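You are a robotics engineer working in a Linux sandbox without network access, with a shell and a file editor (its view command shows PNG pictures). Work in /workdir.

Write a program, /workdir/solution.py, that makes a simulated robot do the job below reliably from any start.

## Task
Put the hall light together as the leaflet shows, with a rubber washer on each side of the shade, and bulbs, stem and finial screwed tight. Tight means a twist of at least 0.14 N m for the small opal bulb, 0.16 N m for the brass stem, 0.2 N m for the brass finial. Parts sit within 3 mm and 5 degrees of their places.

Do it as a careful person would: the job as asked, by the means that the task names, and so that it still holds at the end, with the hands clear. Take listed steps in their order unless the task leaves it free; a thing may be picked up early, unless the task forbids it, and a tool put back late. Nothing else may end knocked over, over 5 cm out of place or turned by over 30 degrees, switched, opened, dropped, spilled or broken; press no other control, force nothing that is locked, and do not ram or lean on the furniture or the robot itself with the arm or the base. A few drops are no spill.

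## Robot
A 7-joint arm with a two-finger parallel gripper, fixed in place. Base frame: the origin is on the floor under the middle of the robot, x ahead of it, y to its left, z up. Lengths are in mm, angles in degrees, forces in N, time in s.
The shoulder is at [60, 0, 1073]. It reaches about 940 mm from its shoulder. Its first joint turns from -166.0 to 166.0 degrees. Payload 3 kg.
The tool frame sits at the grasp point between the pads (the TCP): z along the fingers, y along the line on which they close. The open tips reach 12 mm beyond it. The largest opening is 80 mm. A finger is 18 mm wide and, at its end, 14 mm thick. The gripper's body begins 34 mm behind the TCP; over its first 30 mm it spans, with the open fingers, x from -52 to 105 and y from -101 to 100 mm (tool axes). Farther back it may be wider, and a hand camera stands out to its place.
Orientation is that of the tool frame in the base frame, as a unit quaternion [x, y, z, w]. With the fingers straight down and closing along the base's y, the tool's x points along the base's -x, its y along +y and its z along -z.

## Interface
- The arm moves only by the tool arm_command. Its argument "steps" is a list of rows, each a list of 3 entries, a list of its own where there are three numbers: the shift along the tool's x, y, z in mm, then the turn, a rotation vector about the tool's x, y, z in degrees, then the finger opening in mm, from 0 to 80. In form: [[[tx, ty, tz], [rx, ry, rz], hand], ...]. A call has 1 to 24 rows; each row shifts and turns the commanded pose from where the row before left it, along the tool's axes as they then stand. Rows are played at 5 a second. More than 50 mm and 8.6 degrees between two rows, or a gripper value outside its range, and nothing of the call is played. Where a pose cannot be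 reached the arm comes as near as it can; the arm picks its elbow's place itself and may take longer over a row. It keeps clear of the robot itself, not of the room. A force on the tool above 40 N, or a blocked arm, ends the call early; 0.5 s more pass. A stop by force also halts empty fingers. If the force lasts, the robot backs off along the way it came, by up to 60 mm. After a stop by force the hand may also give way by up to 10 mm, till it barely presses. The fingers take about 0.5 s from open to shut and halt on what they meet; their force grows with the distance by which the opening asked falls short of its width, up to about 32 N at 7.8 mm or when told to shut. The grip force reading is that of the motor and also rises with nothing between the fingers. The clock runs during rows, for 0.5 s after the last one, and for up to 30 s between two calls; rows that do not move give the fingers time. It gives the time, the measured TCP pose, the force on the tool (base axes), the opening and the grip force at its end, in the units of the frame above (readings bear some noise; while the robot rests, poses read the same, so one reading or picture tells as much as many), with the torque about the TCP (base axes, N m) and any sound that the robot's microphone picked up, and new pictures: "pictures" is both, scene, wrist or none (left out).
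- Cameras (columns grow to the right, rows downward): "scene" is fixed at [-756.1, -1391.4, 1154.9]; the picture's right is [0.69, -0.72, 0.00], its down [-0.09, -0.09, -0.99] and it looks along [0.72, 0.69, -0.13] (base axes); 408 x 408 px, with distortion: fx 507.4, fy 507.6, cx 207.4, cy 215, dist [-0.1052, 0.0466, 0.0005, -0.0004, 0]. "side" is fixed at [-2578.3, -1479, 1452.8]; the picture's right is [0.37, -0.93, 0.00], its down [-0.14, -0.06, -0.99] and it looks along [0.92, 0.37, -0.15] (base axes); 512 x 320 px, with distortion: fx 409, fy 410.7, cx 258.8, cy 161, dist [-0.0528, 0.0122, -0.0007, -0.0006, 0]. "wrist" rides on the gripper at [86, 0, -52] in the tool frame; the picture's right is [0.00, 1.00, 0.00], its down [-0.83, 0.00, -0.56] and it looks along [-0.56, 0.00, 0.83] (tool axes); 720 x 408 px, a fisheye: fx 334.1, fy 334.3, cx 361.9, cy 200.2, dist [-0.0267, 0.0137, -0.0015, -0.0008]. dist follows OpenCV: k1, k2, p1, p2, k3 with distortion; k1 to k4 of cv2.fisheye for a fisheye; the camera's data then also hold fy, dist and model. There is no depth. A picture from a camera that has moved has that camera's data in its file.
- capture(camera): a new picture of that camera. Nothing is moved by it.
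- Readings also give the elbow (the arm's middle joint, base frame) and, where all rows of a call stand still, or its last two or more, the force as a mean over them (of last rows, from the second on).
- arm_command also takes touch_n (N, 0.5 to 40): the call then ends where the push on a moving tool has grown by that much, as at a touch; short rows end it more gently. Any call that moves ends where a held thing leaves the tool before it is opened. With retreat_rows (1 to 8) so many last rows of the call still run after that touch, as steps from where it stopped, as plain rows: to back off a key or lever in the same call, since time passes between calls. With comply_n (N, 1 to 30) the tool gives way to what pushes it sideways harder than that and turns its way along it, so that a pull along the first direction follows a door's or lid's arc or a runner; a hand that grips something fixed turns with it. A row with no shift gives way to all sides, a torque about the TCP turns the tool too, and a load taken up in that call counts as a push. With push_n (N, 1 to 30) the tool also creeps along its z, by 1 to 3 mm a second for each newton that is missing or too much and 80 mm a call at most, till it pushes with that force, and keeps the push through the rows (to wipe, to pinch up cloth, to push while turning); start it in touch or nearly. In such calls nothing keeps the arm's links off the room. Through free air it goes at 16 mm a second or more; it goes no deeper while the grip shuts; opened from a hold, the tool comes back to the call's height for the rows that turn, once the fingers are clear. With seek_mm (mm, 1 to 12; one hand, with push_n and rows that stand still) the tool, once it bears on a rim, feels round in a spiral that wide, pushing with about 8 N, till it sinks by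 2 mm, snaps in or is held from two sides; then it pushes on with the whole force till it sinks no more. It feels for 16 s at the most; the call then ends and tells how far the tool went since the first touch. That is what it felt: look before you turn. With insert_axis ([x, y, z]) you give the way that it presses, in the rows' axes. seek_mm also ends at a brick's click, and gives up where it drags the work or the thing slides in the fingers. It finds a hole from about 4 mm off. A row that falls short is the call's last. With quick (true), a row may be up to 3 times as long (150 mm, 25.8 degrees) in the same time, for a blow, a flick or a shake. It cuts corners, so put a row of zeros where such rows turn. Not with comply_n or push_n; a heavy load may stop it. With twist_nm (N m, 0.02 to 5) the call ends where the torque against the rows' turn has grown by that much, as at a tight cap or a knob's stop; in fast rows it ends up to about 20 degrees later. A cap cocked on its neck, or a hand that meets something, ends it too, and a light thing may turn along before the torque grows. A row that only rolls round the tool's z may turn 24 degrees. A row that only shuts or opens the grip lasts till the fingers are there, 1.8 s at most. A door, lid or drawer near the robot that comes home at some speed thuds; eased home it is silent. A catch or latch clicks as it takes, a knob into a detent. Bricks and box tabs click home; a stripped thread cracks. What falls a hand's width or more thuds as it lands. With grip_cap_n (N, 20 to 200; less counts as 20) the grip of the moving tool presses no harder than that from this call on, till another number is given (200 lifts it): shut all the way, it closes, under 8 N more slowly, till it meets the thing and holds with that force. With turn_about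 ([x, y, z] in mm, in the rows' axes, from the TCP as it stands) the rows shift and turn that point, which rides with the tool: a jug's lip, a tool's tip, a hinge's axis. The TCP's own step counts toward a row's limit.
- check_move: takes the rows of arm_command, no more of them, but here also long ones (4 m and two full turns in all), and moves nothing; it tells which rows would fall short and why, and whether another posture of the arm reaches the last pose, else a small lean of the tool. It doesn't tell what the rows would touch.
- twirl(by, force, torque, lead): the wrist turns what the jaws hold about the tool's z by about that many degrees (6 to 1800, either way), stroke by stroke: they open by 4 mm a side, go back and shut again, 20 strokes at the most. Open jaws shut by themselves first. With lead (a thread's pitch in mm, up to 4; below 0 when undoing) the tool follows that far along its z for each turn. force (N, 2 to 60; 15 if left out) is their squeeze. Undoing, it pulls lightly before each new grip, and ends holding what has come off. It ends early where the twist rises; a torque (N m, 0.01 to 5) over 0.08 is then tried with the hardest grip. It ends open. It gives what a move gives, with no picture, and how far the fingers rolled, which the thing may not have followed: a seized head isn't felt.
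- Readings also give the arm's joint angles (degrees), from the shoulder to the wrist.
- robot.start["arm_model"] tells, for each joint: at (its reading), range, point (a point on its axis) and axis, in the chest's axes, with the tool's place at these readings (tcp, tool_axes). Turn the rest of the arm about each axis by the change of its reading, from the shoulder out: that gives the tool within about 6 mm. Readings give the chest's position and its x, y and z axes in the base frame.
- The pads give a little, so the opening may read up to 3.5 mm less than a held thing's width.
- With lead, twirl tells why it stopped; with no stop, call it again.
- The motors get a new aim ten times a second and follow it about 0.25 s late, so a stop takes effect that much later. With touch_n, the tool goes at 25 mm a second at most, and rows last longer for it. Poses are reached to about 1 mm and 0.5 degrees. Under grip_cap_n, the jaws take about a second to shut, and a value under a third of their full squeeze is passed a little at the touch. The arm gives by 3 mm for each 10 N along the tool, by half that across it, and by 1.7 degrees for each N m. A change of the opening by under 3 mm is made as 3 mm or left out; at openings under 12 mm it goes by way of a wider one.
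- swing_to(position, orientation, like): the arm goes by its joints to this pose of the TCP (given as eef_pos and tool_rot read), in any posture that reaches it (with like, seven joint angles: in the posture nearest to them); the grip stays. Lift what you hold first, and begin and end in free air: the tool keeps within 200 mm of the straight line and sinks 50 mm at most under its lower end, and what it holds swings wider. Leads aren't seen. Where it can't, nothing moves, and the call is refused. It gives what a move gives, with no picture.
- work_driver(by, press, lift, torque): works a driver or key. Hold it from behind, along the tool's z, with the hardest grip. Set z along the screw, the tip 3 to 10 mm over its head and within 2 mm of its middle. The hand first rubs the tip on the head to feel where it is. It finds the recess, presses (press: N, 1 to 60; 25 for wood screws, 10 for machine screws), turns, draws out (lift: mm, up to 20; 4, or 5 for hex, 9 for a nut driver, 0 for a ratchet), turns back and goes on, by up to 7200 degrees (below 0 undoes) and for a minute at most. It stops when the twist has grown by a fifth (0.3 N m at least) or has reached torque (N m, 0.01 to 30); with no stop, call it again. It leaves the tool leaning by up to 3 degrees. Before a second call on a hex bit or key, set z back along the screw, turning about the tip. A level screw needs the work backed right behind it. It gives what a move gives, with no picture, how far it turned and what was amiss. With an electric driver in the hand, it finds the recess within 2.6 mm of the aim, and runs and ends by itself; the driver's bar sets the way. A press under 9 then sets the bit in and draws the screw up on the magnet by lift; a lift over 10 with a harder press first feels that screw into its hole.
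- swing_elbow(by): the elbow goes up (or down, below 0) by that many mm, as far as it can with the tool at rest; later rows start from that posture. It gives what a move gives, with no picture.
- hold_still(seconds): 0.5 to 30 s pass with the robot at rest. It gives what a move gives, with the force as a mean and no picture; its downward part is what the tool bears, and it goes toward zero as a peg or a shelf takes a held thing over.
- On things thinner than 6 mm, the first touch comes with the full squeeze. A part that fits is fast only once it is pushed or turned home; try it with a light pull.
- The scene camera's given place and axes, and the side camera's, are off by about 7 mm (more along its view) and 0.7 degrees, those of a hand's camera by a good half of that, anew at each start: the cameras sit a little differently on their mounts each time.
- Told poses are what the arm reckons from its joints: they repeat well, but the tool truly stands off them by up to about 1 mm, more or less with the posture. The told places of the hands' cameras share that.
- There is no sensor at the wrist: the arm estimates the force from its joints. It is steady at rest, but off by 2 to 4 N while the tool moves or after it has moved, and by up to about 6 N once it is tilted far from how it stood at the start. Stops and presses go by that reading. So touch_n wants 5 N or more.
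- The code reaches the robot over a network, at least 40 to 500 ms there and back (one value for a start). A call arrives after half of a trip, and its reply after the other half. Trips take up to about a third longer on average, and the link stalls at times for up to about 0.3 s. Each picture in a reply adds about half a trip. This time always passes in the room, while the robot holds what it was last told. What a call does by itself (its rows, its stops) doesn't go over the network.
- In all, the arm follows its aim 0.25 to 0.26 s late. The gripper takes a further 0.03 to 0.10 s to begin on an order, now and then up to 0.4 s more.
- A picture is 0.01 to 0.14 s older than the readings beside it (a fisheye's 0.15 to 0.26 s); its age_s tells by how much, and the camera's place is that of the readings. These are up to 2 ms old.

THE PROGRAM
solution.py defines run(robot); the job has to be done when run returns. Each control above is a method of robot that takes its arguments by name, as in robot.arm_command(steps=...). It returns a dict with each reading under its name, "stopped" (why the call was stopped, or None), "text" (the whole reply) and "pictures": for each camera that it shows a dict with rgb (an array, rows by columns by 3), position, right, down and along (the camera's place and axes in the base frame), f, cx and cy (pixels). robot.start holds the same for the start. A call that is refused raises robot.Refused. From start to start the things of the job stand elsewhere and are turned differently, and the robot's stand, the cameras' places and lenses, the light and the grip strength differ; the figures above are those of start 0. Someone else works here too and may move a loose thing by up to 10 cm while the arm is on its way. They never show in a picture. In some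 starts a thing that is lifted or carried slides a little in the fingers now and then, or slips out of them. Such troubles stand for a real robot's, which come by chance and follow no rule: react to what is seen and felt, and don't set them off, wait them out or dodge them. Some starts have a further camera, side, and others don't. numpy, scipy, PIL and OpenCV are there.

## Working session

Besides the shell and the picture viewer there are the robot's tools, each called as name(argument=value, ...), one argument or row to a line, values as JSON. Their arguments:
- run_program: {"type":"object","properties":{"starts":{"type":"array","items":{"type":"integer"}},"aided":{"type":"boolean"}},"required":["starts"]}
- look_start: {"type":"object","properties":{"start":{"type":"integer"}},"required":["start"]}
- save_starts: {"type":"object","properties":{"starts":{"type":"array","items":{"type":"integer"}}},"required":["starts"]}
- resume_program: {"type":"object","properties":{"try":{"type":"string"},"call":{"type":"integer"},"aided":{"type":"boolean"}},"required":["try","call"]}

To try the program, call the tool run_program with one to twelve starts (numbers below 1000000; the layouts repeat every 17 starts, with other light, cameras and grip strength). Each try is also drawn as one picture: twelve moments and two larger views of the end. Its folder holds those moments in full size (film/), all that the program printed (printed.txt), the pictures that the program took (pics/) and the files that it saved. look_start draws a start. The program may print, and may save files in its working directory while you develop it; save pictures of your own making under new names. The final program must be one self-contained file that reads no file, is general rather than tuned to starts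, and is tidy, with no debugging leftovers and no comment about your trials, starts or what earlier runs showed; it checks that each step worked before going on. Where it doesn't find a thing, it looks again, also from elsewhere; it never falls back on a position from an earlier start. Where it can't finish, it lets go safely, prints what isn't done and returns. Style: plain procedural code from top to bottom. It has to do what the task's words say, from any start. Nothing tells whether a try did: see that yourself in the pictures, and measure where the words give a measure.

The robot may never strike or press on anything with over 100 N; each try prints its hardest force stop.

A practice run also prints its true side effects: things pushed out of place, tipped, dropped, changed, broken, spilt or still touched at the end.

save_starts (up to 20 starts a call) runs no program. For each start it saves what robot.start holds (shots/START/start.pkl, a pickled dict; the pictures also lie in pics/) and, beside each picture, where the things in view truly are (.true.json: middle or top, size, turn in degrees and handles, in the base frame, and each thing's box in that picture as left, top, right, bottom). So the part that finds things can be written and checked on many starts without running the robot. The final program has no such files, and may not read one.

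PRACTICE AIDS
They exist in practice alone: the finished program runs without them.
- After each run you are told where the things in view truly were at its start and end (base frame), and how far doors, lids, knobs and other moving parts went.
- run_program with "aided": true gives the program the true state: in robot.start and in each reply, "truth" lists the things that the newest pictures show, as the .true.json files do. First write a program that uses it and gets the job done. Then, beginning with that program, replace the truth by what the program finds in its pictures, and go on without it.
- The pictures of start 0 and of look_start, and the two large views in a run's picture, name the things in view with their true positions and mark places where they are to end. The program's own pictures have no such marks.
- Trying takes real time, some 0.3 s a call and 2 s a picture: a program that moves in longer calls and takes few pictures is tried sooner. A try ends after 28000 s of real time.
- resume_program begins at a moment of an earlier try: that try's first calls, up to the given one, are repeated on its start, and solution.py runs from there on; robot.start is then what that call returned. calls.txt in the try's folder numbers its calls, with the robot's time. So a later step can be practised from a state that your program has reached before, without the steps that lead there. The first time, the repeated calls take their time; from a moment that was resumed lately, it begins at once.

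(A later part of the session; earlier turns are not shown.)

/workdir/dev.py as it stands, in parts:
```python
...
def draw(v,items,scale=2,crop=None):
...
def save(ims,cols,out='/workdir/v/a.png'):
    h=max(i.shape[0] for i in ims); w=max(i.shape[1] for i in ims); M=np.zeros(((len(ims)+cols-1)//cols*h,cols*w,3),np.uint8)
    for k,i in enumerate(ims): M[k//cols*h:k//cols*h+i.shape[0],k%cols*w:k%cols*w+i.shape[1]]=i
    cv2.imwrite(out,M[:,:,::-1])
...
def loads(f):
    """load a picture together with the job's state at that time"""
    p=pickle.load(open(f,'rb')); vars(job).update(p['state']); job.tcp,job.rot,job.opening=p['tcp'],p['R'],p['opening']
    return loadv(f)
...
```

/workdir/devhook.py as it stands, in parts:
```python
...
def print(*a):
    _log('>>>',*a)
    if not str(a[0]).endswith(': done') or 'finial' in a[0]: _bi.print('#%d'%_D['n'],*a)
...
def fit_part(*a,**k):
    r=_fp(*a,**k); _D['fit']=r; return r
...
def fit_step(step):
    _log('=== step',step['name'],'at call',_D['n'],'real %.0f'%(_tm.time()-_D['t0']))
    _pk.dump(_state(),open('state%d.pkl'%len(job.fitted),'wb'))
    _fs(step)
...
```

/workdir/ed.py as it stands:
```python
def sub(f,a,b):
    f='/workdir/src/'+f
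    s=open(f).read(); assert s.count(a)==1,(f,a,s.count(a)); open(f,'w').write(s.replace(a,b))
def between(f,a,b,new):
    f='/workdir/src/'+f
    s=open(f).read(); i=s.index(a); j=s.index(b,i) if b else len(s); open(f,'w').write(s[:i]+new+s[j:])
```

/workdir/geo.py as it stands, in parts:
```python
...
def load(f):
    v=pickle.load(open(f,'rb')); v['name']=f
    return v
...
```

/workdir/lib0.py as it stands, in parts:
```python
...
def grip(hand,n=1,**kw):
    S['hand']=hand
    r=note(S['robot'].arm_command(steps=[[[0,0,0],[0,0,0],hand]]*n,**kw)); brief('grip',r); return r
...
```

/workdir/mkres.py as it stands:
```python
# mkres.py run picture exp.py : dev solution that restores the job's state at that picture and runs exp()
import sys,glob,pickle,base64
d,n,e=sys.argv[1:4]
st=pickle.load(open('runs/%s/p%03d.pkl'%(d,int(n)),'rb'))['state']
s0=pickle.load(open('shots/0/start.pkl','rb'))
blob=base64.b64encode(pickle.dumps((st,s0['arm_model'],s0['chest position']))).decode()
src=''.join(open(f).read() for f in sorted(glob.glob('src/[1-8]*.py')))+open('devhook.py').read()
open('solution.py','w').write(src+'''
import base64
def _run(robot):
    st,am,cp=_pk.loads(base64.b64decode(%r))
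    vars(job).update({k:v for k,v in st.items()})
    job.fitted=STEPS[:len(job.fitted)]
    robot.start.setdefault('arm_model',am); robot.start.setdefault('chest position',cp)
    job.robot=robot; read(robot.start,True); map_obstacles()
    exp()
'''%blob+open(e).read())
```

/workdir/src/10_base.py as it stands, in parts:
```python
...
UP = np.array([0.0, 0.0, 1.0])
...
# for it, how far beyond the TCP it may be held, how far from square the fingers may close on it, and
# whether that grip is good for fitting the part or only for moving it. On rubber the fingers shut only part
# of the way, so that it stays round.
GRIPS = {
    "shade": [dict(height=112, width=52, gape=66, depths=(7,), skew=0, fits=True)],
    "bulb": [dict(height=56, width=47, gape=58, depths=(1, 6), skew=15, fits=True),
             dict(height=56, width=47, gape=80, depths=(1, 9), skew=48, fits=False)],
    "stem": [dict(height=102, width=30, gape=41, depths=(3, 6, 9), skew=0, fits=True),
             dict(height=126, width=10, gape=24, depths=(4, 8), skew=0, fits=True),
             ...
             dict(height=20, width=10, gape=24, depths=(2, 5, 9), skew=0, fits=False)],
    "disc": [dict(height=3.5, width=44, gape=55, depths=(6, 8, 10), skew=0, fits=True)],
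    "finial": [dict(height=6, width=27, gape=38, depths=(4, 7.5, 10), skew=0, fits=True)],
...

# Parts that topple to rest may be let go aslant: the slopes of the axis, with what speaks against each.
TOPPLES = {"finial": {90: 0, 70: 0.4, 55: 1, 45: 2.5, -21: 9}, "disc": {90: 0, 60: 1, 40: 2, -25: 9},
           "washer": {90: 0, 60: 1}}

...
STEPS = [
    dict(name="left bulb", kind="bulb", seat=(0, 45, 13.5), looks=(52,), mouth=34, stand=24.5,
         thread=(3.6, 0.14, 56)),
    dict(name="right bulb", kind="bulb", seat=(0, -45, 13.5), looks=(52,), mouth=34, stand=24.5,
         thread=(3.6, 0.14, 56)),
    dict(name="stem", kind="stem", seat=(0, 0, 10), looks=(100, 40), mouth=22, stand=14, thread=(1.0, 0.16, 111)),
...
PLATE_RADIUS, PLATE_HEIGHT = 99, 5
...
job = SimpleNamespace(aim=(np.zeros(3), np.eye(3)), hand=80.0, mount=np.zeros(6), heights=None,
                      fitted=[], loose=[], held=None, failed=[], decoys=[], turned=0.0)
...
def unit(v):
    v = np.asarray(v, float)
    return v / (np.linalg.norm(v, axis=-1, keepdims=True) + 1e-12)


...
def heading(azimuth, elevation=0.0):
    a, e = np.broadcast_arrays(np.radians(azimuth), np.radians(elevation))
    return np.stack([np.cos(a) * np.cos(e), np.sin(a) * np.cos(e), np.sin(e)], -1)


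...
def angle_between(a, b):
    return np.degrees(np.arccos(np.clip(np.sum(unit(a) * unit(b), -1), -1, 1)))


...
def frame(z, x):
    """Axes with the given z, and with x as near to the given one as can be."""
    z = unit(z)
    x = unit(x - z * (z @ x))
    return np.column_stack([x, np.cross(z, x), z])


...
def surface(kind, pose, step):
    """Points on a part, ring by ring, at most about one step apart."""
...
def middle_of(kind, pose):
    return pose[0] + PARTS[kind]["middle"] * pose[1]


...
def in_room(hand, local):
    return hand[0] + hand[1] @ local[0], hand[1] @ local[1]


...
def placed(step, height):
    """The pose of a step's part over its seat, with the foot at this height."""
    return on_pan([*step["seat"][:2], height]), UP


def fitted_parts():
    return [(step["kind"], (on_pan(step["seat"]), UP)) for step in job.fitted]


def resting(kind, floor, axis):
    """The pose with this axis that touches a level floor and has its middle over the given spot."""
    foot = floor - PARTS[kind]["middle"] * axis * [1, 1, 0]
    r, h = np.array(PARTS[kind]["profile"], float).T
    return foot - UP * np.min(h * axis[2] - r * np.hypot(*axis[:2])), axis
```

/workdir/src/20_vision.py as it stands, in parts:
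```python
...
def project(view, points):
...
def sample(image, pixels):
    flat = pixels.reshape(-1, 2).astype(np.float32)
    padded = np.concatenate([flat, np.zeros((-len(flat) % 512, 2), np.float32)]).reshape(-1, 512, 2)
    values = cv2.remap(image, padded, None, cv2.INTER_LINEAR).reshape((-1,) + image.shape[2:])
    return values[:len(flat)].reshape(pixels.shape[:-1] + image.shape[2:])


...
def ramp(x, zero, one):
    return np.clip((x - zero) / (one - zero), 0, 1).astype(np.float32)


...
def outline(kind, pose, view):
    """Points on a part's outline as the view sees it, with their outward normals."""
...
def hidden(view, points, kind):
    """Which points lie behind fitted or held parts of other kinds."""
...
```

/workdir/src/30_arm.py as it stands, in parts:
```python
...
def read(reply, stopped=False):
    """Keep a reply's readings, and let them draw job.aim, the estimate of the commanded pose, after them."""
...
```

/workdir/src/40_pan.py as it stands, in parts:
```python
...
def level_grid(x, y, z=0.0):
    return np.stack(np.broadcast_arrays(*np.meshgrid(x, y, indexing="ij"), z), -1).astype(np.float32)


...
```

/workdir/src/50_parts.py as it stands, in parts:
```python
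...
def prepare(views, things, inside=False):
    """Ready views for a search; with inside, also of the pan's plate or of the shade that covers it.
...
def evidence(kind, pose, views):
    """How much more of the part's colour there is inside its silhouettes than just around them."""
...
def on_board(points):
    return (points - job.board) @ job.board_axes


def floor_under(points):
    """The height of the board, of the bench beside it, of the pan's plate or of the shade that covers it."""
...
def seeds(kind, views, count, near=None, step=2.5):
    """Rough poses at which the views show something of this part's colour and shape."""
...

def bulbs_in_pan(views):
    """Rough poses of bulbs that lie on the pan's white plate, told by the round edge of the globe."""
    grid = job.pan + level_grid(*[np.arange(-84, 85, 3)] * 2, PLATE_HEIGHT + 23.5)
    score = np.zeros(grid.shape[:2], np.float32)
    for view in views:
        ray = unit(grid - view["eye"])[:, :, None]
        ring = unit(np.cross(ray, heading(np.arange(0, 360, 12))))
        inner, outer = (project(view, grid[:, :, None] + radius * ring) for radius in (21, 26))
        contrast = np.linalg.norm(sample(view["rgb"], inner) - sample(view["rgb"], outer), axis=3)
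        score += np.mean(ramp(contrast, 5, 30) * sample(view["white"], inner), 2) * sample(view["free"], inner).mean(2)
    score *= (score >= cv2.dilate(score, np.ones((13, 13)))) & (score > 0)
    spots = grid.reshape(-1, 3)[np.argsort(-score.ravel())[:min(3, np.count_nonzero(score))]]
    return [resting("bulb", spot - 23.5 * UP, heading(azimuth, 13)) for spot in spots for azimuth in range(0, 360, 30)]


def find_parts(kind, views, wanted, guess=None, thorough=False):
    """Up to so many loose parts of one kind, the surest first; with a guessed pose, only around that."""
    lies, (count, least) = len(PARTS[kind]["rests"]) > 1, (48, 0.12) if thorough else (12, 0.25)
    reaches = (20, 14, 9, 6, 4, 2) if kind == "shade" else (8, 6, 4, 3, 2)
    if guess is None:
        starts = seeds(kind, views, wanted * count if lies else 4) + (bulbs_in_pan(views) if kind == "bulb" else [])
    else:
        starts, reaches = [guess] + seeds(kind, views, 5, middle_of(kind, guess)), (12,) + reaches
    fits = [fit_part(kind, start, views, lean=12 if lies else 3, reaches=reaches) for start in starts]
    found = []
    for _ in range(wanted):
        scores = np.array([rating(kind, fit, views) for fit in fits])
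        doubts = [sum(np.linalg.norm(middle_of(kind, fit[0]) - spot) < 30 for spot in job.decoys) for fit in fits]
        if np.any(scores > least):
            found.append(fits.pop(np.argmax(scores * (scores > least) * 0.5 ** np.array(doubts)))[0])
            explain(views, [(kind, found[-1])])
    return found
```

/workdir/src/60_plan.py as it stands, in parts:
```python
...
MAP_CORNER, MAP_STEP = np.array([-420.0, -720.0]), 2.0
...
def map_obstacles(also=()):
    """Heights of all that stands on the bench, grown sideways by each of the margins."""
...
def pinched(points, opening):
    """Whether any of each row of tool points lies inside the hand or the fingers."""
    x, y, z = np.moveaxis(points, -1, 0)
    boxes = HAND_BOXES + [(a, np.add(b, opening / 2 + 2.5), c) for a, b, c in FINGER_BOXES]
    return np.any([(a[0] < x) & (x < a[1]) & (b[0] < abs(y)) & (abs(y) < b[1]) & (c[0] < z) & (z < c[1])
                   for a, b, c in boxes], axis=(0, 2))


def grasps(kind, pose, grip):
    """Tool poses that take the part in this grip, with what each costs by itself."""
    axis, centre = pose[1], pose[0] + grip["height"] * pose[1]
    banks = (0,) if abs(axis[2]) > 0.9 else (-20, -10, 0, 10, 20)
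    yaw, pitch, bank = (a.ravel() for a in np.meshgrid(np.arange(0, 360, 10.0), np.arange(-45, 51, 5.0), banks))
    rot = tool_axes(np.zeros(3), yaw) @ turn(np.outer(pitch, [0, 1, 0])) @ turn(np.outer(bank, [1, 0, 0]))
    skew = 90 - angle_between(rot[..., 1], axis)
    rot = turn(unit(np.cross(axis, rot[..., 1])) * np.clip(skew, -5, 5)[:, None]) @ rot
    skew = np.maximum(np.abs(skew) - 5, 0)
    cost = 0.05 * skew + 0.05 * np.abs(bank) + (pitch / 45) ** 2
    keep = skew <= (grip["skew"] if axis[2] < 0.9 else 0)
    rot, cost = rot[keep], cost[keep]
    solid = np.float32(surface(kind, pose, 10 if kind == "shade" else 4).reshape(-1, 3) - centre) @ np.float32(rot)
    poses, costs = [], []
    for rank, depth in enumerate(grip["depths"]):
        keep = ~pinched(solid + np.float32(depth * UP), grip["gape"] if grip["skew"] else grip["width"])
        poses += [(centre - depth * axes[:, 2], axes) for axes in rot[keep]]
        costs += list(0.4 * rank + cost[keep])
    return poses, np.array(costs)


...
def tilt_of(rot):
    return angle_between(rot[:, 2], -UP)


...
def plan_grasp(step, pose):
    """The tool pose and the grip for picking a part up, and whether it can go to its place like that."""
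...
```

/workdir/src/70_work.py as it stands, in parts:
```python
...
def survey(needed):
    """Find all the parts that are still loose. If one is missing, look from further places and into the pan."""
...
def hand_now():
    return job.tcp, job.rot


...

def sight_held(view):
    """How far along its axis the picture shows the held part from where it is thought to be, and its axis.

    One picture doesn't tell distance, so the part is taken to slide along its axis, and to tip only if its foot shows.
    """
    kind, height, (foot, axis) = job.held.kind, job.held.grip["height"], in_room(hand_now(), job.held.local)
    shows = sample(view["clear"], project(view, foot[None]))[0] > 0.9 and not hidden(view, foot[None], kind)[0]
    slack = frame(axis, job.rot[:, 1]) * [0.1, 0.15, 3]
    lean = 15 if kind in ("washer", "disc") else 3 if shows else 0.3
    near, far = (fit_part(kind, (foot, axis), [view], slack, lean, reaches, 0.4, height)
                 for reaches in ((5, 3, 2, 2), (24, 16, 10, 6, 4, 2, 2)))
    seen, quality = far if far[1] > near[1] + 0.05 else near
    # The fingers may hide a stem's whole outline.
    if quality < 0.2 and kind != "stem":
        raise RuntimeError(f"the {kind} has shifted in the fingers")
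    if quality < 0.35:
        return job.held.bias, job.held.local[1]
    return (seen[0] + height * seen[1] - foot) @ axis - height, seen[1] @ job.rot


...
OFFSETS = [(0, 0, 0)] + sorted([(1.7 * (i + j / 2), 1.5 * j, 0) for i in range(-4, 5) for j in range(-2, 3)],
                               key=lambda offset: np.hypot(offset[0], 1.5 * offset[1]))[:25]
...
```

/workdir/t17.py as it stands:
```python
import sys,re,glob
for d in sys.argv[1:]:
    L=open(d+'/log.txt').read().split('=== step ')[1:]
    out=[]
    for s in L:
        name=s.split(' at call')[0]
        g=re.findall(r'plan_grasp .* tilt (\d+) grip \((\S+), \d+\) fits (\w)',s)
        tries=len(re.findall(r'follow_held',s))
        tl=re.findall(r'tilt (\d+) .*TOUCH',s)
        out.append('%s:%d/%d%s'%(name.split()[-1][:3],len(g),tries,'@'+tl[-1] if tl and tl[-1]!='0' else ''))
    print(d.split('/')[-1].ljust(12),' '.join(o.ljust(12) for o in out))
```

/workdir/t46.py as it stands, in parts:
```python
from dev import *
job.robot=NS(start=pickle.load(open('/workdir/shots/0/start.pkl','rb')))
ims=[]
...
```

View /workdir/v/a.png

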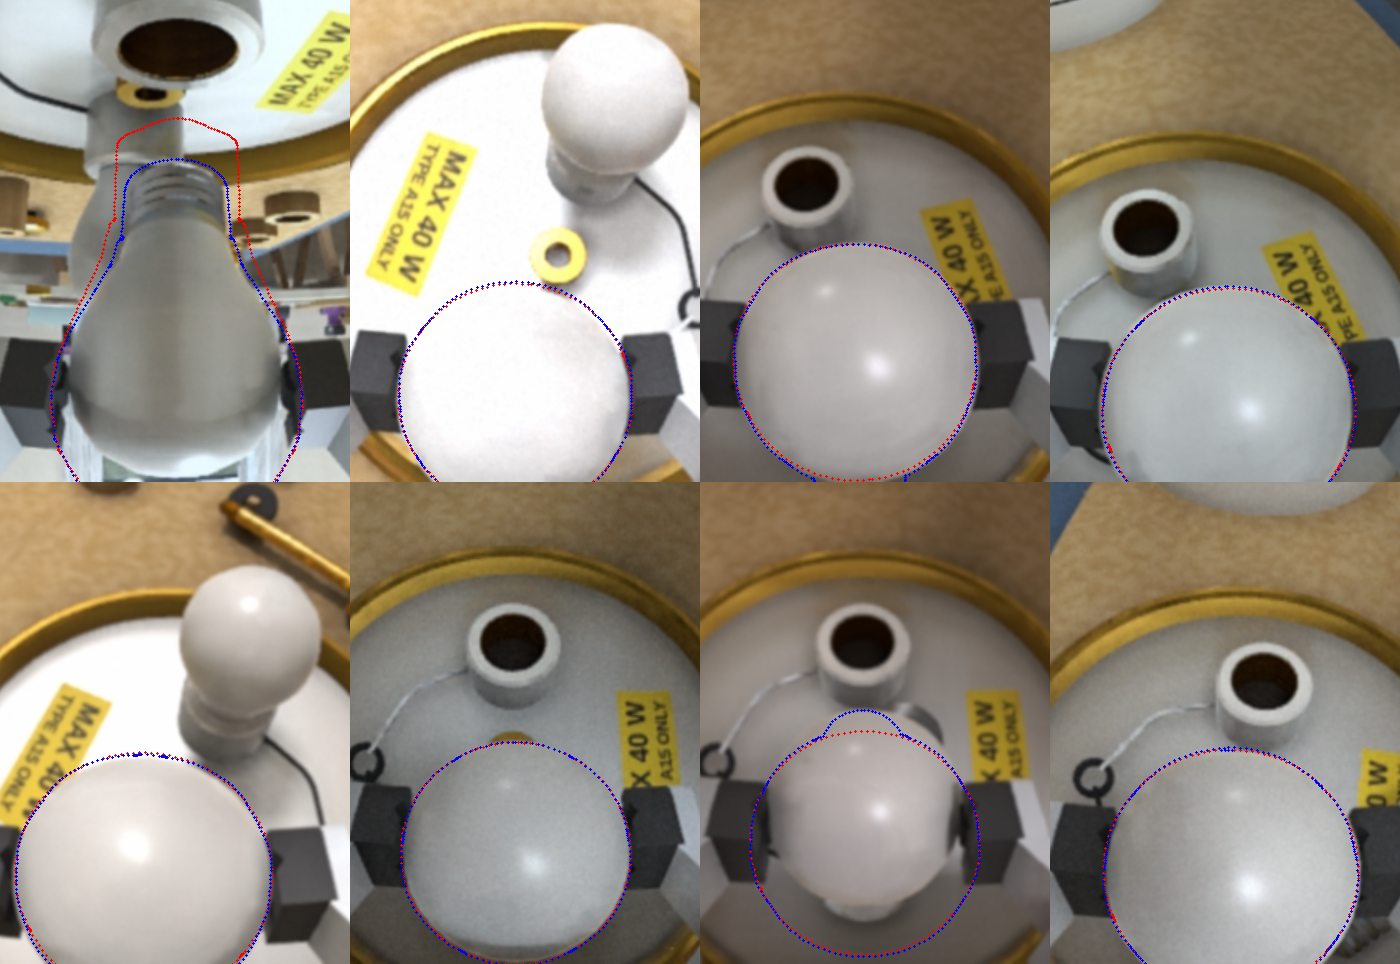

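```bash
cd /workdir && cat > t50.py <<'E'
# replay sight_held with free slides
from dev import *
import re
from multiprocessing import Pool
def one(a):
    f,kind=a
    v=loads(f)
    if not job.held: return None
    kind,height,(foot,axis)=job.held.kind,job.held.grip['height'],in_room(hand_now(),job.held.local)
    shows = sample(v["clear"], project(v, foot[None]))[0] > 0.9 and not hidden(v, foot[None], kind)[0]
    slack = frame(axis, job.rot[:, 1]) * [0.1, 0.15, 3]
    lean = 15 if kind in ("washer", "disc") else 3 if shows else 0.3
    q0=max(fit_part(kind,(foot,axis),[v],slack,lean,r,0.4,height)[1] for r in ((5,3,2,2),(24,16,10,6,4,2,2)))
    out=[]
    for d in [(0,0,0)]+[(9*np.sin(a),0,9*np.cos(a)) for a in np.radians([-90,-45,0,45,90])]:
        p,q=fit_part(kind,(foot+job.rot@d,axis),[v],job.rot*[6,0.1,6],lean,(14,9,6,4,2,2),0.4,height)
        out.append((q,*((p[0]+height*(p[1]-axis)-foot)@job.rot)[[0,2]],angle_between(p[1],axis)))
    return f,kind,q0,out,job.opening,np.array(job.held.local[1])
if __name__=='__main__':
    todo=[]
    for d in sorted(glob.glob('runs/02[467]*/log.txt')+glob.glob('runs/03*/log.txt')):
        for s in open(d).read().split('=== step ')[1:]:
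            name=s.split(' at call')[0].split()[-1]
            for t in s.split('    pick local')[1:]:
                ms=list(re.finditer(r'#(\d+) picture[^\n]*\n(?:    sight_held|>>> [^\n]*shifted)',t))
                todo+=[(d[:-7]+'p%03d.pkl'%int(m[1]),name) for m in ms[:1]]
    with Pool(2) as P: R=[r for r in P.map(one,todo) if r]
    pickle.dump(R,open('held.pkl','wb'))
E
time python3 t50.py; cat > t52.py <<'E'
import pickle,numpy as np
R=pickle.load(open('/workdir/held.pkl','rb'))
for kind in ('bulb','stem','washer','disc','finial','shade'):
    r=[x for x in R if x[1]==kind]; q=np.array([x[2] for x in r]); B=np.array([max(x[3]) for x in r]); d=np.hypot(B[:,1],B[:,2])
    print(kind,len(r),'q',np.percentile(q,[0,5,10,25,50]).round(2),'move',np.percentile(d,[50,75,90,95]).round(1),'gain',np.percentile(B[:,0]-q,[50,75,90,95]).round(2))
    L=[(x,b) for x,b,dd in zip(r,B,d) if (dd>4 and b[0]>x[2]+0.12) or x[2]<0.35]
    for x,b in L[:14]: print('   ',x[0][5:-4],'%.2f'%x[2],'free q %.2f x %.1f z %.1f tip %.0f'%tuple(b),x[4])
    print('   n',len(L))
E
python3 t52.py
```

```text
bulb 126 q [0.   0.4  0.49 0.57 0.66] move [1.1 1.9 2.9 3.8] gain [0.01 0.04 0.07 0.14]
    030_start214/p038 0.00 free q 0.51 x -7.0 z 15.0 tip 0 42.6
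    034_start400/p062 0.16 free q 0.35 x -2.6 z 0.9 tip 0 46.1
    034_start403/p073 0.34 free q 0.37 x -16.1 z 15.2 tip 2 44.9
   n 3
stem 58 q [0.   0.49 0.61 0.81 0.88] move [2.8 4.2 5.9 8. ] gain [0.02 0.06 0.2  0.31]
    026_start110/p087 0.00 free q 0.62 x 4.7 z 6.4 tip 2 8.8
    030_start208/p091 0.63 free q 0.86 x -5.5 z 4.0 tip 1 28.7
    030_start211/p113 0.58 free q 0.84 x -3.3 z 4.4 tip 0 9.0
    030_start212/p084 0.00 free q 0.59 x 6.0 z 8.3 tip 2 9.0
    031_start304/p131 0.48 free q 0.86 x -8.1 z 10.6 tip 0 9.1
    031_start305/p151 0.74 free q 0.92 x -2.3 z 3.9 tip 0 9.0
    034_start402/p089 0.50 free q 0.79 x -4.8 z 7.0 tip 0 8.9
    034_start406/p086 0.73 free q 0.90 x -2.0 z 3.7 tip 0 9.2
   n 8
washer 110 q [0.61 0.72 0.75 0.83 0.9 ] move [3.5 5.2 7.1 8. ] gain [0.01 0.03 0.07 0.11]
    026_start102/p157 0.71 free q 0.83 x -5.8 z 3.1 tip 2 31.2
    026_start110/p152 0.85 free q 0.99 x -3.9 z 1.7 tip 2 30.9
    030_start217/p129 0.82 free q 0.96 x -4.5 z 2.3 tip 1 31.3
    033_start311/p266 0.74 free q 0.92 x -8.9 z 5.9 tip 3 28.6
   n 4
disc 50 q [0.5  0.65 0.71 0.75 0.79] move [2.1 3.1 4.6 5.1] gain [-0.    0.03  0.14  0.19]
   n 0
finial 45 q [0.41 0.44 0.45 0.48 0.52] move [3.9 4.6 7.6 9.3] gain [0.14 0.22 0.25 0.27]
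    026_start105/p207 0.52 free q 0.79 x -4.7 z 4.9 tip 1 24.6
    026_start108/p224 0.41 free q 0.54 x 6.8 z -1.6 tip 3 26.5
    026_start111/p192 0.55 free q 0.74 x -3.6 z 1.8 tip 1 25.4
    026_start113/p223 0.61 free q 0.74 x -4.4 z 1.2 tip 0 26.5
    027_start210/p201 0.55 free q 0.68 x -4.3 z 2.0 tip 1 24.6
    030_start215/p205 0.49 free q 0.75 x -3.7 z 1.9 tip 0 26.2
    031_start308/p286 0.50 free q 0.70 x -3.6 z 1.9 tip 0 26.4
    034_start402/p298 0.54 free q 0.69 x -6.9 z 4.2 tip 3 26.3
    034_start405/p237 0.50 free q 0.72 x -4.7 z 3.8 tip 1 24.6
    034_start406/p188 0.56 free q 0.70 x -5.0 z 3.2 tip 2 25.7
   n 10
shade 57 q [0.73 0.75 0.76 0.78 0.8 ] move [0.8 1.1 1.4 1.9] gain [0.01 0.02 0.05 0.07]
   n 0
real	0m45.319s
user	1m28.488s
sys	0m0.334s
```

```bash
cd /workdir && python3 - <<'E'
import pickle,numpy as np
R=pickle.load(open('/workdir/held.pkl','rb'))
for x in R:
    b=max(x[3])
    if x[1]=='bulb' and np.hypot(b[1],b[2])>3.6: print(x[0][5:-4],'%.2f'%x[2],'free q %.2f x %.1f z %.1f tip %.0f'%tuple(b),x[4])
print([np.round(x[3],2).tolist() for x in R if '034_start403/p073' in x[0]])
E
python3 t17.py runs/034*; cat t36.py
```

```text
026_start109/p061 0.40 free q 0.45 x -5.4 z 6.3 tip 0 46.1
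027_start200/p069 0.64 free q 0.67 x 3.6 z 1.2 tip 2 45.5
027_start202/p037 0.74 free q 0.76 x -2.1 z 3.8 tip 2 45.7
027_start205/p062 0.53 free q 0.48 x 10.7 z -4.4 tip 1 45.3
030_start214/p038 0.00 free q 0.51 x -7.0 z 15.0 tip 0 42.6
033_start316/p069 0.35 free q 0.39 x 14.0 z -3.2 tip 0 45.8
034_start403/p036 0.65 free q 0.53 x -2.4 z 2.8 tip 0 45.8
034_start403/p073 0.34 free q 0.37 x -16.1 z 15.2 tip 2 44.9
[[[0.35, -9.71, 8.3, 3.89], [0.32, -15.91, 8.68, 1.62], [0.37, -16.08, 15.23, 1.69], [0.3, 0.73, 10.14, 2.19], [0.33, 6.91, 7.96, 5.45], [0.28, 9.25, 0.64, 5.01]]]
034_start400 bul:1/1      bul:2/1      ste:1/2      was:1/1      sha:1/1      was:1/1      dis:1/0     
034_start401 bul:1/1      bul:2/1      ste:1/11     was:1/1      sha:1/1      was:1/1      dis:1/1      fin:1/1     
034_start402 bul:1/1      bul:1/1      ste:1/26     was:1/1      sha:1/1      was:1/1      dis:1/4      fin:1/1     
034_start403 bul:1/1      bul:2/1     
034_start404 bul:1/1      bul:2/3      ste:2/3      was:1/1      sha:1/1      was:1/1      dis:1/0     
034_start405 bul:1/1      bul:1/1      ste:2/2      was:1/1      sha:1/1      was:1/1      dis:1/1      fin:2/1     
034_start406 bul:1/1      bul:1/1      ste:1/2      was:1/1      sha:1/1      was:1/1      dis:1/1      fin:1/1     
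034_start407 bul:1/2      bul:1/1      ste:1/11     was:1/1      sha:1/1      was:1/1      dis:1/1      fin:1/1     
034_start408 bul:1/1      bul:1/24     ste:1/2      was:1/1      sha:1/1      was:1/1      dis:1/1      fin:4/1     
034_start409 bul:1/1      bul:1/1      ste:1/5      was:1/1      sha:1/1      was:1/1      dis:1/1      fin:1/1     
034_start410 bul:1/1      bul:2/1      ste:1/2      was:1/1      sha:1/1      was:1/1      dis:1/1      fin:1/1     
034_start411 bul:1/2      bul:1/1      ste:2/2      was:1/1      sha:1/1      was:1/1      dis:1/1      fin:2/3     
from dev import *
import dev
d=sys.argv[1]; kind=sys.argv[2]
vs=[loads('runs/%s/p%03d.pkl'%(d,int(n))) for n in sys.argv[3:]]; job.fitted=STEPS[:len(job.fitted)]
t0=time.time()
prepare(vs,[("pan",(job.pan,UP))])
for v in vs: v['free']=np.maximum(v['free'],v['clear']*bare_plate(v))
explain(vs,fitted_parts())
_r=rating;R=[]
def rating(kind,fit,views):
    r=_r(kind,fit,views); R.append((r,fit[1],middle_of(kind,fit[0]),fit[0][1])); return r
dev.rating=rating
fr=[v['free'].copy() for v in vs]
f=find_parts(kind,vs,1,None,True); print(time.time()-t0)
for r in sorted(R,key=lambda r:-r[0])[:12]: print('%.2f q %.2f'%r[:2],r[2],r[3])
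ims=[]
for v,m in zip(vs,fr):
    v['clear']=m; ims.append(draw(v,[(kind,p) for p in f],2,(400,330)))
save(ims,4)
```

```bash
cd /workdir && cat > t53.py <<'E'
from dev import *
import re
R={x[0]:x for x in pickle.load(open('held.pkl','rb'))}
for d in sorted(glob.glob('runs/02[67]*/log.txt')+glob.glob('runs/03*/log.txt')):
    for s in open(d).read().split('=== step ')[1:]:
        name=s.split(' at call')[0].split()[-1]
        for t in s.split('    pick local')[1:]:
            t=t.split('>>>')[0]
            n=len(re.findall('follow_held',t))-(name=='stem')
            m=re.search(r'#(\d+) picture[^\n]*\n    sight_held',t)
            if n>3 and m:
                f=d[:-7]+'p%03d.pkl'%int(m[1]); x=R.get(f); b=max(x[3]); ax=x[5]
                p=pickle.load(open(f,'rb')); rot=p['R']; pads=frame(UP,np.cross(rot[:,1],UP))
                tcp=re.findall(r'\] tilt (\d+) .*TOUCH',t)
                print(d[5:-8],name,'tries',n,'offset',np.round(OFFSETS[min(n-1,25)][:2],1),'tilt',tcp[-1] if tcp else '','ax',(ax*57.3).round(),'q0 %.2f free %.2f'%(x[2],b[0]),'lateral',((rot@[b[1],0,b[2]])@pads).round(1),'op',x[4])
E
python3 t53.py
```

```text
026_start102 finial tries 4 offset [1.7 0. ] tilt  ax [  0.   0. -57.] q0 0.61 free 0.73 lateral [ 1.9  0.  -1.8] op 24.6
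026_start106 washer tries 7 offset [0.8 1.5] tilt  ax [  0.   0. -57.] q0 0.79 free 0.79 lateral [-1.6  0.   1.7] op 31.1
026_start106 washer tries 4 offset [1.7 0. ] tilt  ax [  0.  -0. -57.] q0 0.61 free 0.60 lateral [-0.1  0.  -0.7] op 31.1
026_start107 stem tries 20 offset [ 4.2 -1.5] tilt  ax [-43.  -0. -38.] q0 0.93 free 0.90 lateral [-1.6 -0.  -0.8] op 28.6
026_start108 finial tries 6 offset [-0.8 -1.5] tilt  ax [ -0.  -0. -57.] q0 0.41 free 0.54 lateral [-6.8  0.   1.6] op 26.5
026_start109 washer tries 4 offset [1.7 0. ] tilt  ax [ -0.  -0. -57.] q0 0.84 free 0.87 lateral [ 1.5 -0.  -0.3] op 30.6
026_start113 stem tries 10 offset [3.4 0. ] tilt  ax [-50.   0. -28.] q0 0.89 free 0.87 lateral [ 1.6 -0.   0.4] op 8.8
027_start200 stem tries 4 offset [1.7 0. ] tilt  ax [-36.  -0. -45.] q0 0.96 free 0.96 lateral [ 0.5 -0.   0.3] op 29.0
027_start201 bulb tries 5 offset [-0.8  1.5] tilt  ax [-38.  -0. -43.] q0 0.52 free 0.55 lateral [-0.4 -0.  -1. ] op 46.1
027_start202 finial tries 6 offset [-0.8 -1.5] tilt  ax [ -0.   0. -57.] q0 0.57 free 0.63 lateral [ 3.6 -0.  -1.5] op 25.6
027_start205 stem tries 10 offset [3.4 0. ] tilt  ax [-39.   0. -42.] q0 0.85 free 0.92 lateral [ 4.3 -0.  -0.8] op 9.0
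027_start207 stem tries 7 offset [0.8 1.5] tilt  ax [-36.   0. -45.] q0 0.91 free 0.91 lateral [ 2.7  0.  -0.6] op 28.6
027_start208 washer tries 27 offset [5.1 0. ] tilt  ax [ -0.   0. -57.] q0 0.76 free 0.76 lateral [ 2.1  0.  -3. ] op 30.4
027_start208 washer tries 4 offset [1.7 0. ] tilt  ax [ -0.   0. -57.] q0 0.69 free 0.81 lateral [ 5.4 -0.  -4.7] op 29.4
030_start200 stem tries 4 offset [1.7 0. ] tilt  ax [-44.   0. -37.] q0 0.91 free 0.92 lateral [0.6 0.  1. ] op 29.0
030_start201 stem tries 4 offset [1.7 0. ] tilt  ax [-40.   0. -41.] q0 0.81 free 0.81 lateral [-2.2 -0.  -0.3] op 28.6
030_start208 stem tries 25 offset [-5.1  0. ] tilt  ax [-49.   0. -30.] q0 0.63 free 0.86 lateral [ 6.2 -0.   2.7] op 28.7
030_start208 washer tries 4 offset [1.7 0. ] tilt  ax [  0.   0. -57.] q0 0.71 free 0.72 lateral [ 6.3 -0.  -3.9] op 31.0
030_start211 stem tries 9 offset [-3.4  0. ] tilt  ax [-52.   0. -25.] q0 0.58 free 0.84 lateral [5.4 0.  1.1] op 9.0
030_start214 bulb tries 16 offset [ 0. -3.] tilt  ax [ 51.   2. -26.] q0 0.00 free 0.51 lateral [-10.2   0.3 -13. ] op 42.6
030_start215 washer tries 4 offset [1.7 0. ] tilt  ax [-24.   0. -52.] q0 0.84 free 0.72 lateral [-2.1  0.  -0.1] op 30.0
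031_start303 stem tries 7 offset [0.8 1.5] tilt  ax [-40.   0. -41.] q0 0.92 free 0.92 lateral [-0.2 -0.  -0.8] op 28.7
031_start304 stem tries 27 offset [5.1 0. ] tilt  ax [-39.  -0. -42.] q0 0.48 free 0.86 lateral [13.2  0.  -2.4] op 9.1
031_start305 bulb tries 9 offset [-3.4  0. ] tilt  ax [-36.  -0. -45.] q0 0.69 free 0.68 lateral [ 3.   0.  -1.7] op 45.3
031_start305 stem tries 25 offset [-5.1  0. ] tilt  ax [-43.  -0. -38.] q0 0.74 free 0.92 lateral [ 4.4 -0.  -0.8] op 9.0
031_start308 stem tries 4 offset [1.7 0. ] tilt  ax [-49.   0. -30.] q0 0.88 free 0.85 lateral [ 2.8 -0.   0.2] op 9.2
033_start310 stem tries 10 offset [3.4 0. ] tilt  ax [-49.  -0. -30.] q0 0.92 free 0.99 lateral [ 2.6 -0.   0.9] op 28.4
033_start312 stem tries 4 offset [1.7 0. ] tilt  ax [-46.   0. -34.] q0 0.55 free 0.59 lateral [2.2 0.  2.1] op 28.6
034_start401 stem tries 10 offset [3.4 0. ] tilt  ax [-45.  -0. -36.] q0 0.97 free 0.97 lateral [ 1.5  0.  -0.5] op 28.8
034_start402 stem tries 25 offset [-5.1  0. ] tilt  ax [-50.   0. -28.] q0 0.50 free 0.79 lateral [ 8.4 -0.   0.9] op 8.9
034_start402 disc tries 4 offset [1.7 0. ] tilt  ax [ 33.   0. -47.] q0 0.81 free 0.88 lateral [-0.7  0.  -0.4] op 42.5
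034_start407 stem tries 10 offset [3.4 0. ] tilt  ax [-43.  -0. -38.] q0 0.89 free 0.91 lateral [ 1.  -0.  -0.3] op 8.9
034_start408 bulb tries 24 offset [ 1.7 -3. ] tilt  ax [ 46.   0. -34.] q0 0.61 free 0.64 lateral [ 0.2  0.  -1.1] op 45.5
034_start409 stem tries 4 offset [1.7 0. ] tilt  ax [-40.   0. -41.] q0 0.85 free 0.90 lateral [ 3.7 -0.  -1.3] op 9.5
```

```bash
cd /workdir && python3 - <<'E'
from ed import *
sub('70_work.py','''    # The fingers may hide a stem's whole outline.
    if quality < 0.2 and kind != "stem":
        raise RuntimeError(f"the {kind} has shifted in the fingers")
''','''    # A poor match may also be due to a bulb being white on white, or to the fingers hiding a stem's outline.
    if quality < 0.42 and slid_away(view) if kind == "bulb" else quality < 0.2 and kind != "stem":
        raise RuntimeError(f"the {kind} has shifted in the fingers")
''')
sub('70_work.py','''def sight_held(view):''','''def slid_away(view):
    """Whether the held bulb's outline fits best far from where it was gripped."""
    foot, axis = in_room(hand_now(), job.held.local)
    starts = [foot, *(foot + 9 * heading(0, np.arange(0, 181, 45)) @ job.rot.T)]
    fits = [fit_part("bulb", (start, axis), [view], job.rot * [6, 0.1, 6], 1, (14, 9, 6, 4, 2, 2), 0.4)
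            for start in starts]
    return np.linalg.norm(max(fits, key=lambda fit: fit[1])[0][0] - foot) > 7


def sight_held(view):''')
between('50_parts.py','def bulbs_in_pan(views):','def find_parts(','''def bulbs_in_pan(views, slope):
    """Rough poses of bulbs that lie at this slope on the pan's white plate, told by the round edge of the globe."""
    height = middle_of("bulb", resting("bulb", np.zeros(3), heading(0, slope)))[2]
    grid = job.pan + level_grid(*[np.arange(-84, 85, 3)] * 2, PLATE_HEIGHT + height)
    score = np.zeros(grid.shape[:2], np.float32)
    for view in views:
        ray = unit(grid - view["eye"])[:, :, None]
        ring = unit(np.cross(ray, heading(np.arange(0, 360, 12))))
        inner, outer = (project(view, grid[:, :, None] + radius * ring) for radius in (21, 26))
        contrast = np.linalg.norm(sample(view["rgb"], inner) - sample(view["rgb"], outer), axis=3)
        score += np.mean(ramp(contrast, 5, 30) * sample(view["white"], inner), 2) * sample(view["free"], inner).mean(2)
    score *= (score >= cv2.dilate(score, np.ones((13, 13)))) & (score > 0)
    spots = grid.reshape(-1, 3)[np.argsort(-score.ravel())[:min(3, np.count_nonzero(score))]] - height * UP
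    return [resting("bulb", spot, heading(azimuth, slope)) for spot in spots for azimuth in range(0, 360, 30)]


''')
E
cat ed.py; sed -n '/^def find_parts/,$p' src/50_parts.py | head -8; grep -n "def bulbs_in_pan" -B3 src/50_parts.py
```

```text
def sub(f,a,b):
    f='/workdir/src/'+f
    s=open(f).read(); assert s.count(a)==1,(f,a,s.count(a)); open(f,'w').write(s.replace(a,b))
def between(f,a,b,new):
    f='/workdir/src/'+f
    s=open(f).read(); i=s.index(a); j=s.index(b,i) if b else len(s); open(f,'w').write(s[:i]+new+s[j:])
def find_parts(kind, views, wanted, guess=None, thorough=False):
    """Up to so many loose parts of one kind, the surest first; with a guessed pose, only around that."""
    lies, (count, least) = len(PARTS[kind]["rests"]) > 1, (48, 0.12) if thorough else (12, 0.25)
    reaches = (20, 14, 9, 6, 4, 2) if kind == "shade" else (8, 6, 4, 3, 2)
    if guess is None:
        starts = seeds(kind, views, wanted * count if lies else 4) + (bulbs_in_pan(views) if kind == "bulb" else [])
    else:
        starts, reaches = [guess] + seeds(kind, views, 5, middle_of(kind, guess)), (12,) + reaches
132-    return [resting(kind, *seed) for seed in chosen]
133-
134-
135:def bulbs_in_pan(views, slope):
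```

```bash
cd /workdir && python3 - <<'E'
from ed import *
sub('50_parts.py','''        starts = seeds(kind, views, wanted * count if lies else 4) + (bulbs_in_pan(views) if kind == "bulb" else [])
''','''        starts = seeds(kind, views, wanted * count if lies else 4)
        starts += bulbs_in_pan(views, 13) + bulbs_in_pan(views, 30) if kind == "bulb" else []
''')
E
cat > t36.py <<'E'
from dev import *
import dev
d=sys.argv[1]; kind=sys.argv[2]; lo,hi=map(int,sys.argv[3:5])
vs=[loads(f) for f in sorted(glob.glob('runs/%s/p*.pkl'%d)) if lo<=int(f[-7:-4])<=hi]; job.fitted=STEPS[:len(job.fitted)]
t0=time.time()
prepare(vs,[("pan",(job.pan,UP))]+fitted_parts(),True)
_r=rating;R=[]
def rating(kind,fit,views):
    r=_r(kind,fit,views); R.append((r,fit[1],evidence(kind,fit[0],views),middle_of(kind,fit[0])-job.pan,fit[0][1])); return r
dev.rating=rating
fr=[v['free'].copy() for v in vs]
f=find_parts(kind,vs,1,None,True); print(len(vs),'views %.0f s'%(time.time()-t0))
for r in sorted(R,key=lambda r:-r[0])[:6]: print('%.2f q %.2f ev %.2f'%r[:3],r[3],r[4])
print('in pan:')
for r in [r for r in sorted(R,key=lambda r:-r[0]) if np.hypot(*r[3][:2])<100][:6]: print('%.2f q %.2f ev %.2f'%r[:3],r[3],r[4])
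ims=[]
for v,m in zip(vs,fr):
    v['clear']=m; ims.append(draw(v,[(kind,p) for p in f],2,(350,300)))
save(ims,4)
E
python3 t36.py 034_start403 bulb 91 110
```

```text
10 views 16 s
0.47 q 0.69 ev 0.97 [-16.14 -10.09  44.2 ] [ 0.61 -0.62  0.5 ]
0.33 q 0.60 ev 0.92 [-15.76 -10.05  44.2 ] [ 0.7  -0.51  0.49]
0.27 q 0.52 ev 1.00 [-16.17 -10.39  44.16] [ 0.18 -0.87  0.46]
0.26 q 0.41 ev 0.65 [ 181.6  -198.62   13.38] [-0.05 -0.98  0.21]
0.23 q 0.49 ev 1.00 [-16.23 -10.43  44.24] [-0.28 -0.7   0.66]
0.21 q 0.36 ev 0.63 [243.96 137.25   7.94] [-0.18 -0.96  0.2 ]
in pan:
0.47 q 0.69 ev 0.97 [-16.14 -10.09  44.2 ] [ 0.61 -0.62  0.5 ]
0.33 q 0.60 ev 0.92 [-15.76 -10.05  44.2 ] [ 0.7  -0.51  0.49]
0.27 q 0.52 ev 1.00 [-16.17 -10.39  44.16] [ 0.18 -0.87  0.46]
0.23 q 0.49 ev 1.00 [-16.23 -10.43  44.24] [-0.28 -0.7   0.66]
0.21 q 0.50 ev 0.83 [-15.82 -10.06  44.39] [ 0.8  -0.06  0.6 ]
0.20 q 0.45 ev 1.00 [-17.48  -9.46  45.57] [-0.72  0.31  0.62]
```

View /workdir/v/a.png

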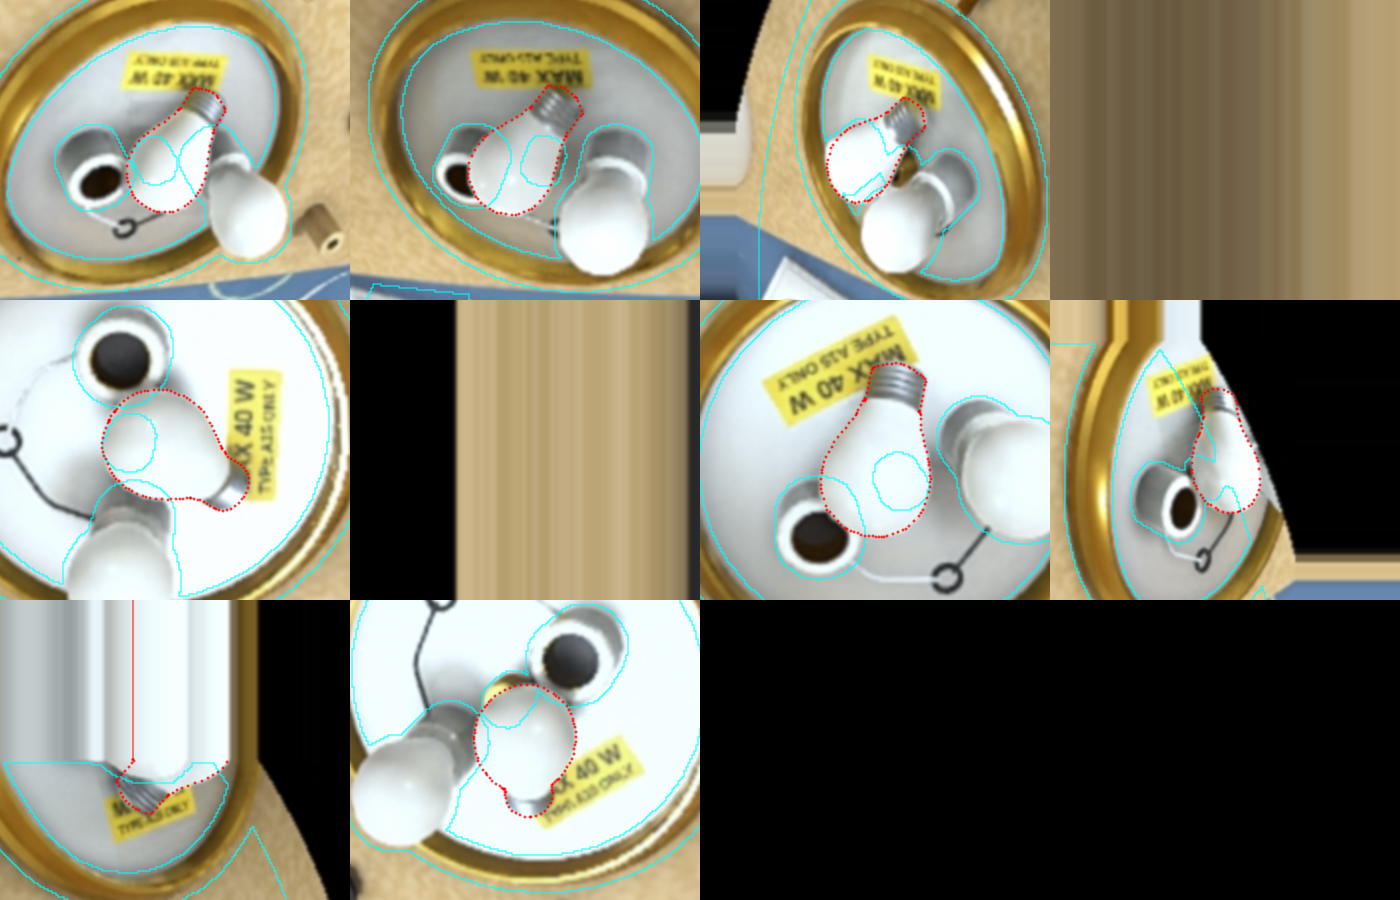

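```bash
cd /workdir && python3 - <<'E'
from ed import *
sub('60_plan.py','''        keep = ~pinched(solid + np.float32(depth * UP), grip["gape"] if grip["skew"] else grip["width"])
        poses += [(centre - depth * axes[:, 2], axes) for axes in rot[keep]]
''','''        holds = depth * UP - np.outer(np.sign(rot[:, 2, 0]), [grip.get("aside", 0), 0, 0])
        keep = ~pinched(solid + np.float32(holds[:, None]), grip["gape"] if grip["skew"] else grip["width"])
        poses += [(centre - axes @ hold, axes) for axes, hold in zip(rot[keep], holds[keep])]
''')
between('10_base.py','    "disc": [dict(height=3.5','}\n\n# Parts that topple','''    "disc": [dict(height=3.5, width=44, gape=55, depths=(6, 8, 10), skew=0, fits=True),
             dict(height=3.5, width=44, gape=55, depths=(10, 11.3), skew=0, fits=False, aside=5.5)],
    "finial": [dict(height=6, width=27, gape=38, depths=(4, 7.5, 10), skew=0, fits=True),
               dict(height=6, width=27, gape=38, depths=(8, 10), skew=0, fits=False, aside=5)],
    "washer": [dict(height=2, width=32, gape=43, depths=(7, 9, 10.8), skew=0, fits=True, shut=27),
               dict(height=2, width=32, gape=43, depths=(11, 11.8), skew=0, fits=False, shut=27, aside=6)],
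''')
sub('10_base.py','''# whether that grip is good for fitting the part or only for moving it. On rubber the fingers shut only part
# of the way, so that it stays round.''','''# whether that grip is good for fitting the part or only for moving it. A leaning hand reaches a low part only
# with the pads' lower corner, so far aside. On rubber the fingers shut only part of the way, so that it stays round.''')
E
cat > t54.py <<'E'
# coverage: can a dropped part be gripped?
from dev import *
from multiprocessing import Pool
job.robot=NS(start=pickle.load(open('/workdir/shots/0/start.pkl','rb')))
S=[pickle.load(open(sorted(glob.glob('runs/*_start%d/state0.pkl'%s))[-1],'rb')) for s in list(range(400,412))+[208,209,211,212,213]]
def one(a):
    k,seed=a; g=np.random.default_rng(seed*10+k); st=S[seed%len(S)]; vars(job).update(st); job.failed=[]
    step=STEPS[k]; kind=step['kind']; job.fitted=STEPS[:k]
    loose=list(st['loose'])
    for s in STEPS[:k+1]:
        i=[i for i,t in enumerate(loose) if t[0]==s['kind']][0]; own=loose.pop(i)
    job.loose=loose; map_obstacles()
    p0=middle_of(*own); p1=placed(step,0)[0]
    for _ in range(300):
        spot=p0+(p1-p0)*g.uniform(0,1)**2+g.normal(0,35 if kind!='bulb' else 60,3); spot[2]=floor_under(spot)
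        if on_board(spot)[0]<-225 or on_board(spot)[0]>165: continue
        slope={'bulb':13,'stem':6,'finial':g.choice([90,-21,-21]),'disc':90,'washer':90}[kind]
        pose=resting(kind,spot,heading(g.uniform(0,360),slope))
        pts=surface(kind,pose,3).reshape(-1,3); c=((on_board(pts)[:,:2]-MAP_CORNER)/MAP_STEP+.5).astype(int)
        if np.min(on_board(pts)[:,2]-job.heights[c[:,0],c[:,1],0])>-0.7 and spot[2]<job.board[2]+10: break
    try: hand,grip,fits=plan_grasp(step,pose); r=(GRIPS[kind].index(grip),fits,round(tilt_of(hand[1])))
    except RuntimeError: r=None
    return k,seed,r,on_board(middle_of(kind,pose)),job.pan,pose
if __name__=='__main__':
    ks=eval(sys.argv[1]); n=int(sys.argv[2])
    with Pool(2) as P: R=P.map(one,[(k,s) for k in ks for s in range(n)],chunksize=2)
    pickle.dump(R,open('cov.pkl','wb'))
    import collections
    for k in ks:
        r=[x for x in R if x[0]==k]; print(STEPS[k]['name'],dict(collections.Counter(x[2] and x[2][:2] for x in r)))
        print('   ',' '.join('%d(%d,%d|%d,%d)'%(x[1],*x[3][:2],*x[4][:2]) for x in r if x[2] is None))
E
export OMP_NUM_THREADS=1 OPENBLAS_NUM_THREADS=1; time python3 t54.py "[6]" 68
```

```text
trim disc {None: 6, (0, np.True_): 48, (1, np.False_): 14}
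    0(112,106|640,319) 7(85,130|540,270) 36(116,252|639,319) 56(76,139|536,-226) 59(98,106|573,-189) 60(84,122|589,220)
real	0m32.924s
user	1m4.255s
sys	0m0.509s
```

```bash
cd /workdir && export OMP_NUM_THREADS=1 OPENBLAS_NUM_THREADS=1; time python3 t54.py "[0,1,2,3,5,7]" 68
```

```text
left bulb {(0, np.True_): 66, (0, np.False_): 2}
    
right bulb {(0, np.True_): 59, None: 3, (1, np.False_): 3, (0, np.False_): 3}
    3(59,535|540,219) 43(58,444|589,220) 44(-103,473|689,270)
stem {(1, np.True_): 21, (0, np.True_): 30, (3, np.False_): 4, (0, np.False_): 2, (4, np.False_): 1, (2, np.False_): 3, (1, np.False_): 2, None: 5}
    31(122,78|403,430) 38(120,287|639,268) 49(109,178|539,369) 50(-52,25|639,319) 51(-81,237|640,319)
lower washer {(0, np.True_): 59, (1, np.False_): 4, None: 5}
    18(50,20|539,318) 21(53,59|639,268) 28(-49,59|589,221) 33(71,4|639,319) 36(-58,51|639,319)
upper washer {(0, np.True_): 53, (1, np.False_): 10, None: 5}
    11(-83,106|589,221) 12(-60,131|540,219) 29(-23,145|540,219) 43(-32,141|589,220) 63(-48,129|540,219)
finial {(0, np.True_): 29, (0, np.False_): 32, (1, np.False_): 6, None: 1}
    44(-67,122|689,270)
real	6m46.535s
user	13m19.694s
sys	0m4.284s
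```

```bash
cd /workdir && cat > e1.py <<'E'
def exp():
    job.held=None; job.failed=[]; job.decoys=[]
    step=STEPS[len(job.fitted)]
    survey(step['kind'])
    fit_step(step)
    print('fitted',step['name'])
E
grep -n "picture" runs/034_start404/log.txt | awk -F'[#: ]' '$3>220 && $3<232 {print $3}' | xargs; grep -n "picture" runs/034_start400/log.txt | awk -F'[#: ]' '$3>203 && $3<215 {print $3}' | xargs; python3 mkres.py 034_start404 226 e1.py; sed -n 222,228p runs/034_start404/calls.txt | cut -c1-100
```

```text
224 226 228 230
208 210 212 214
222 767.0 s arm_command
223 770.0 s arm_command
224 770.2 s capture
225 775.1 s arm_command
226 775.4 s capture
227 780.8 s arm_command
228 781.0 s capture
```

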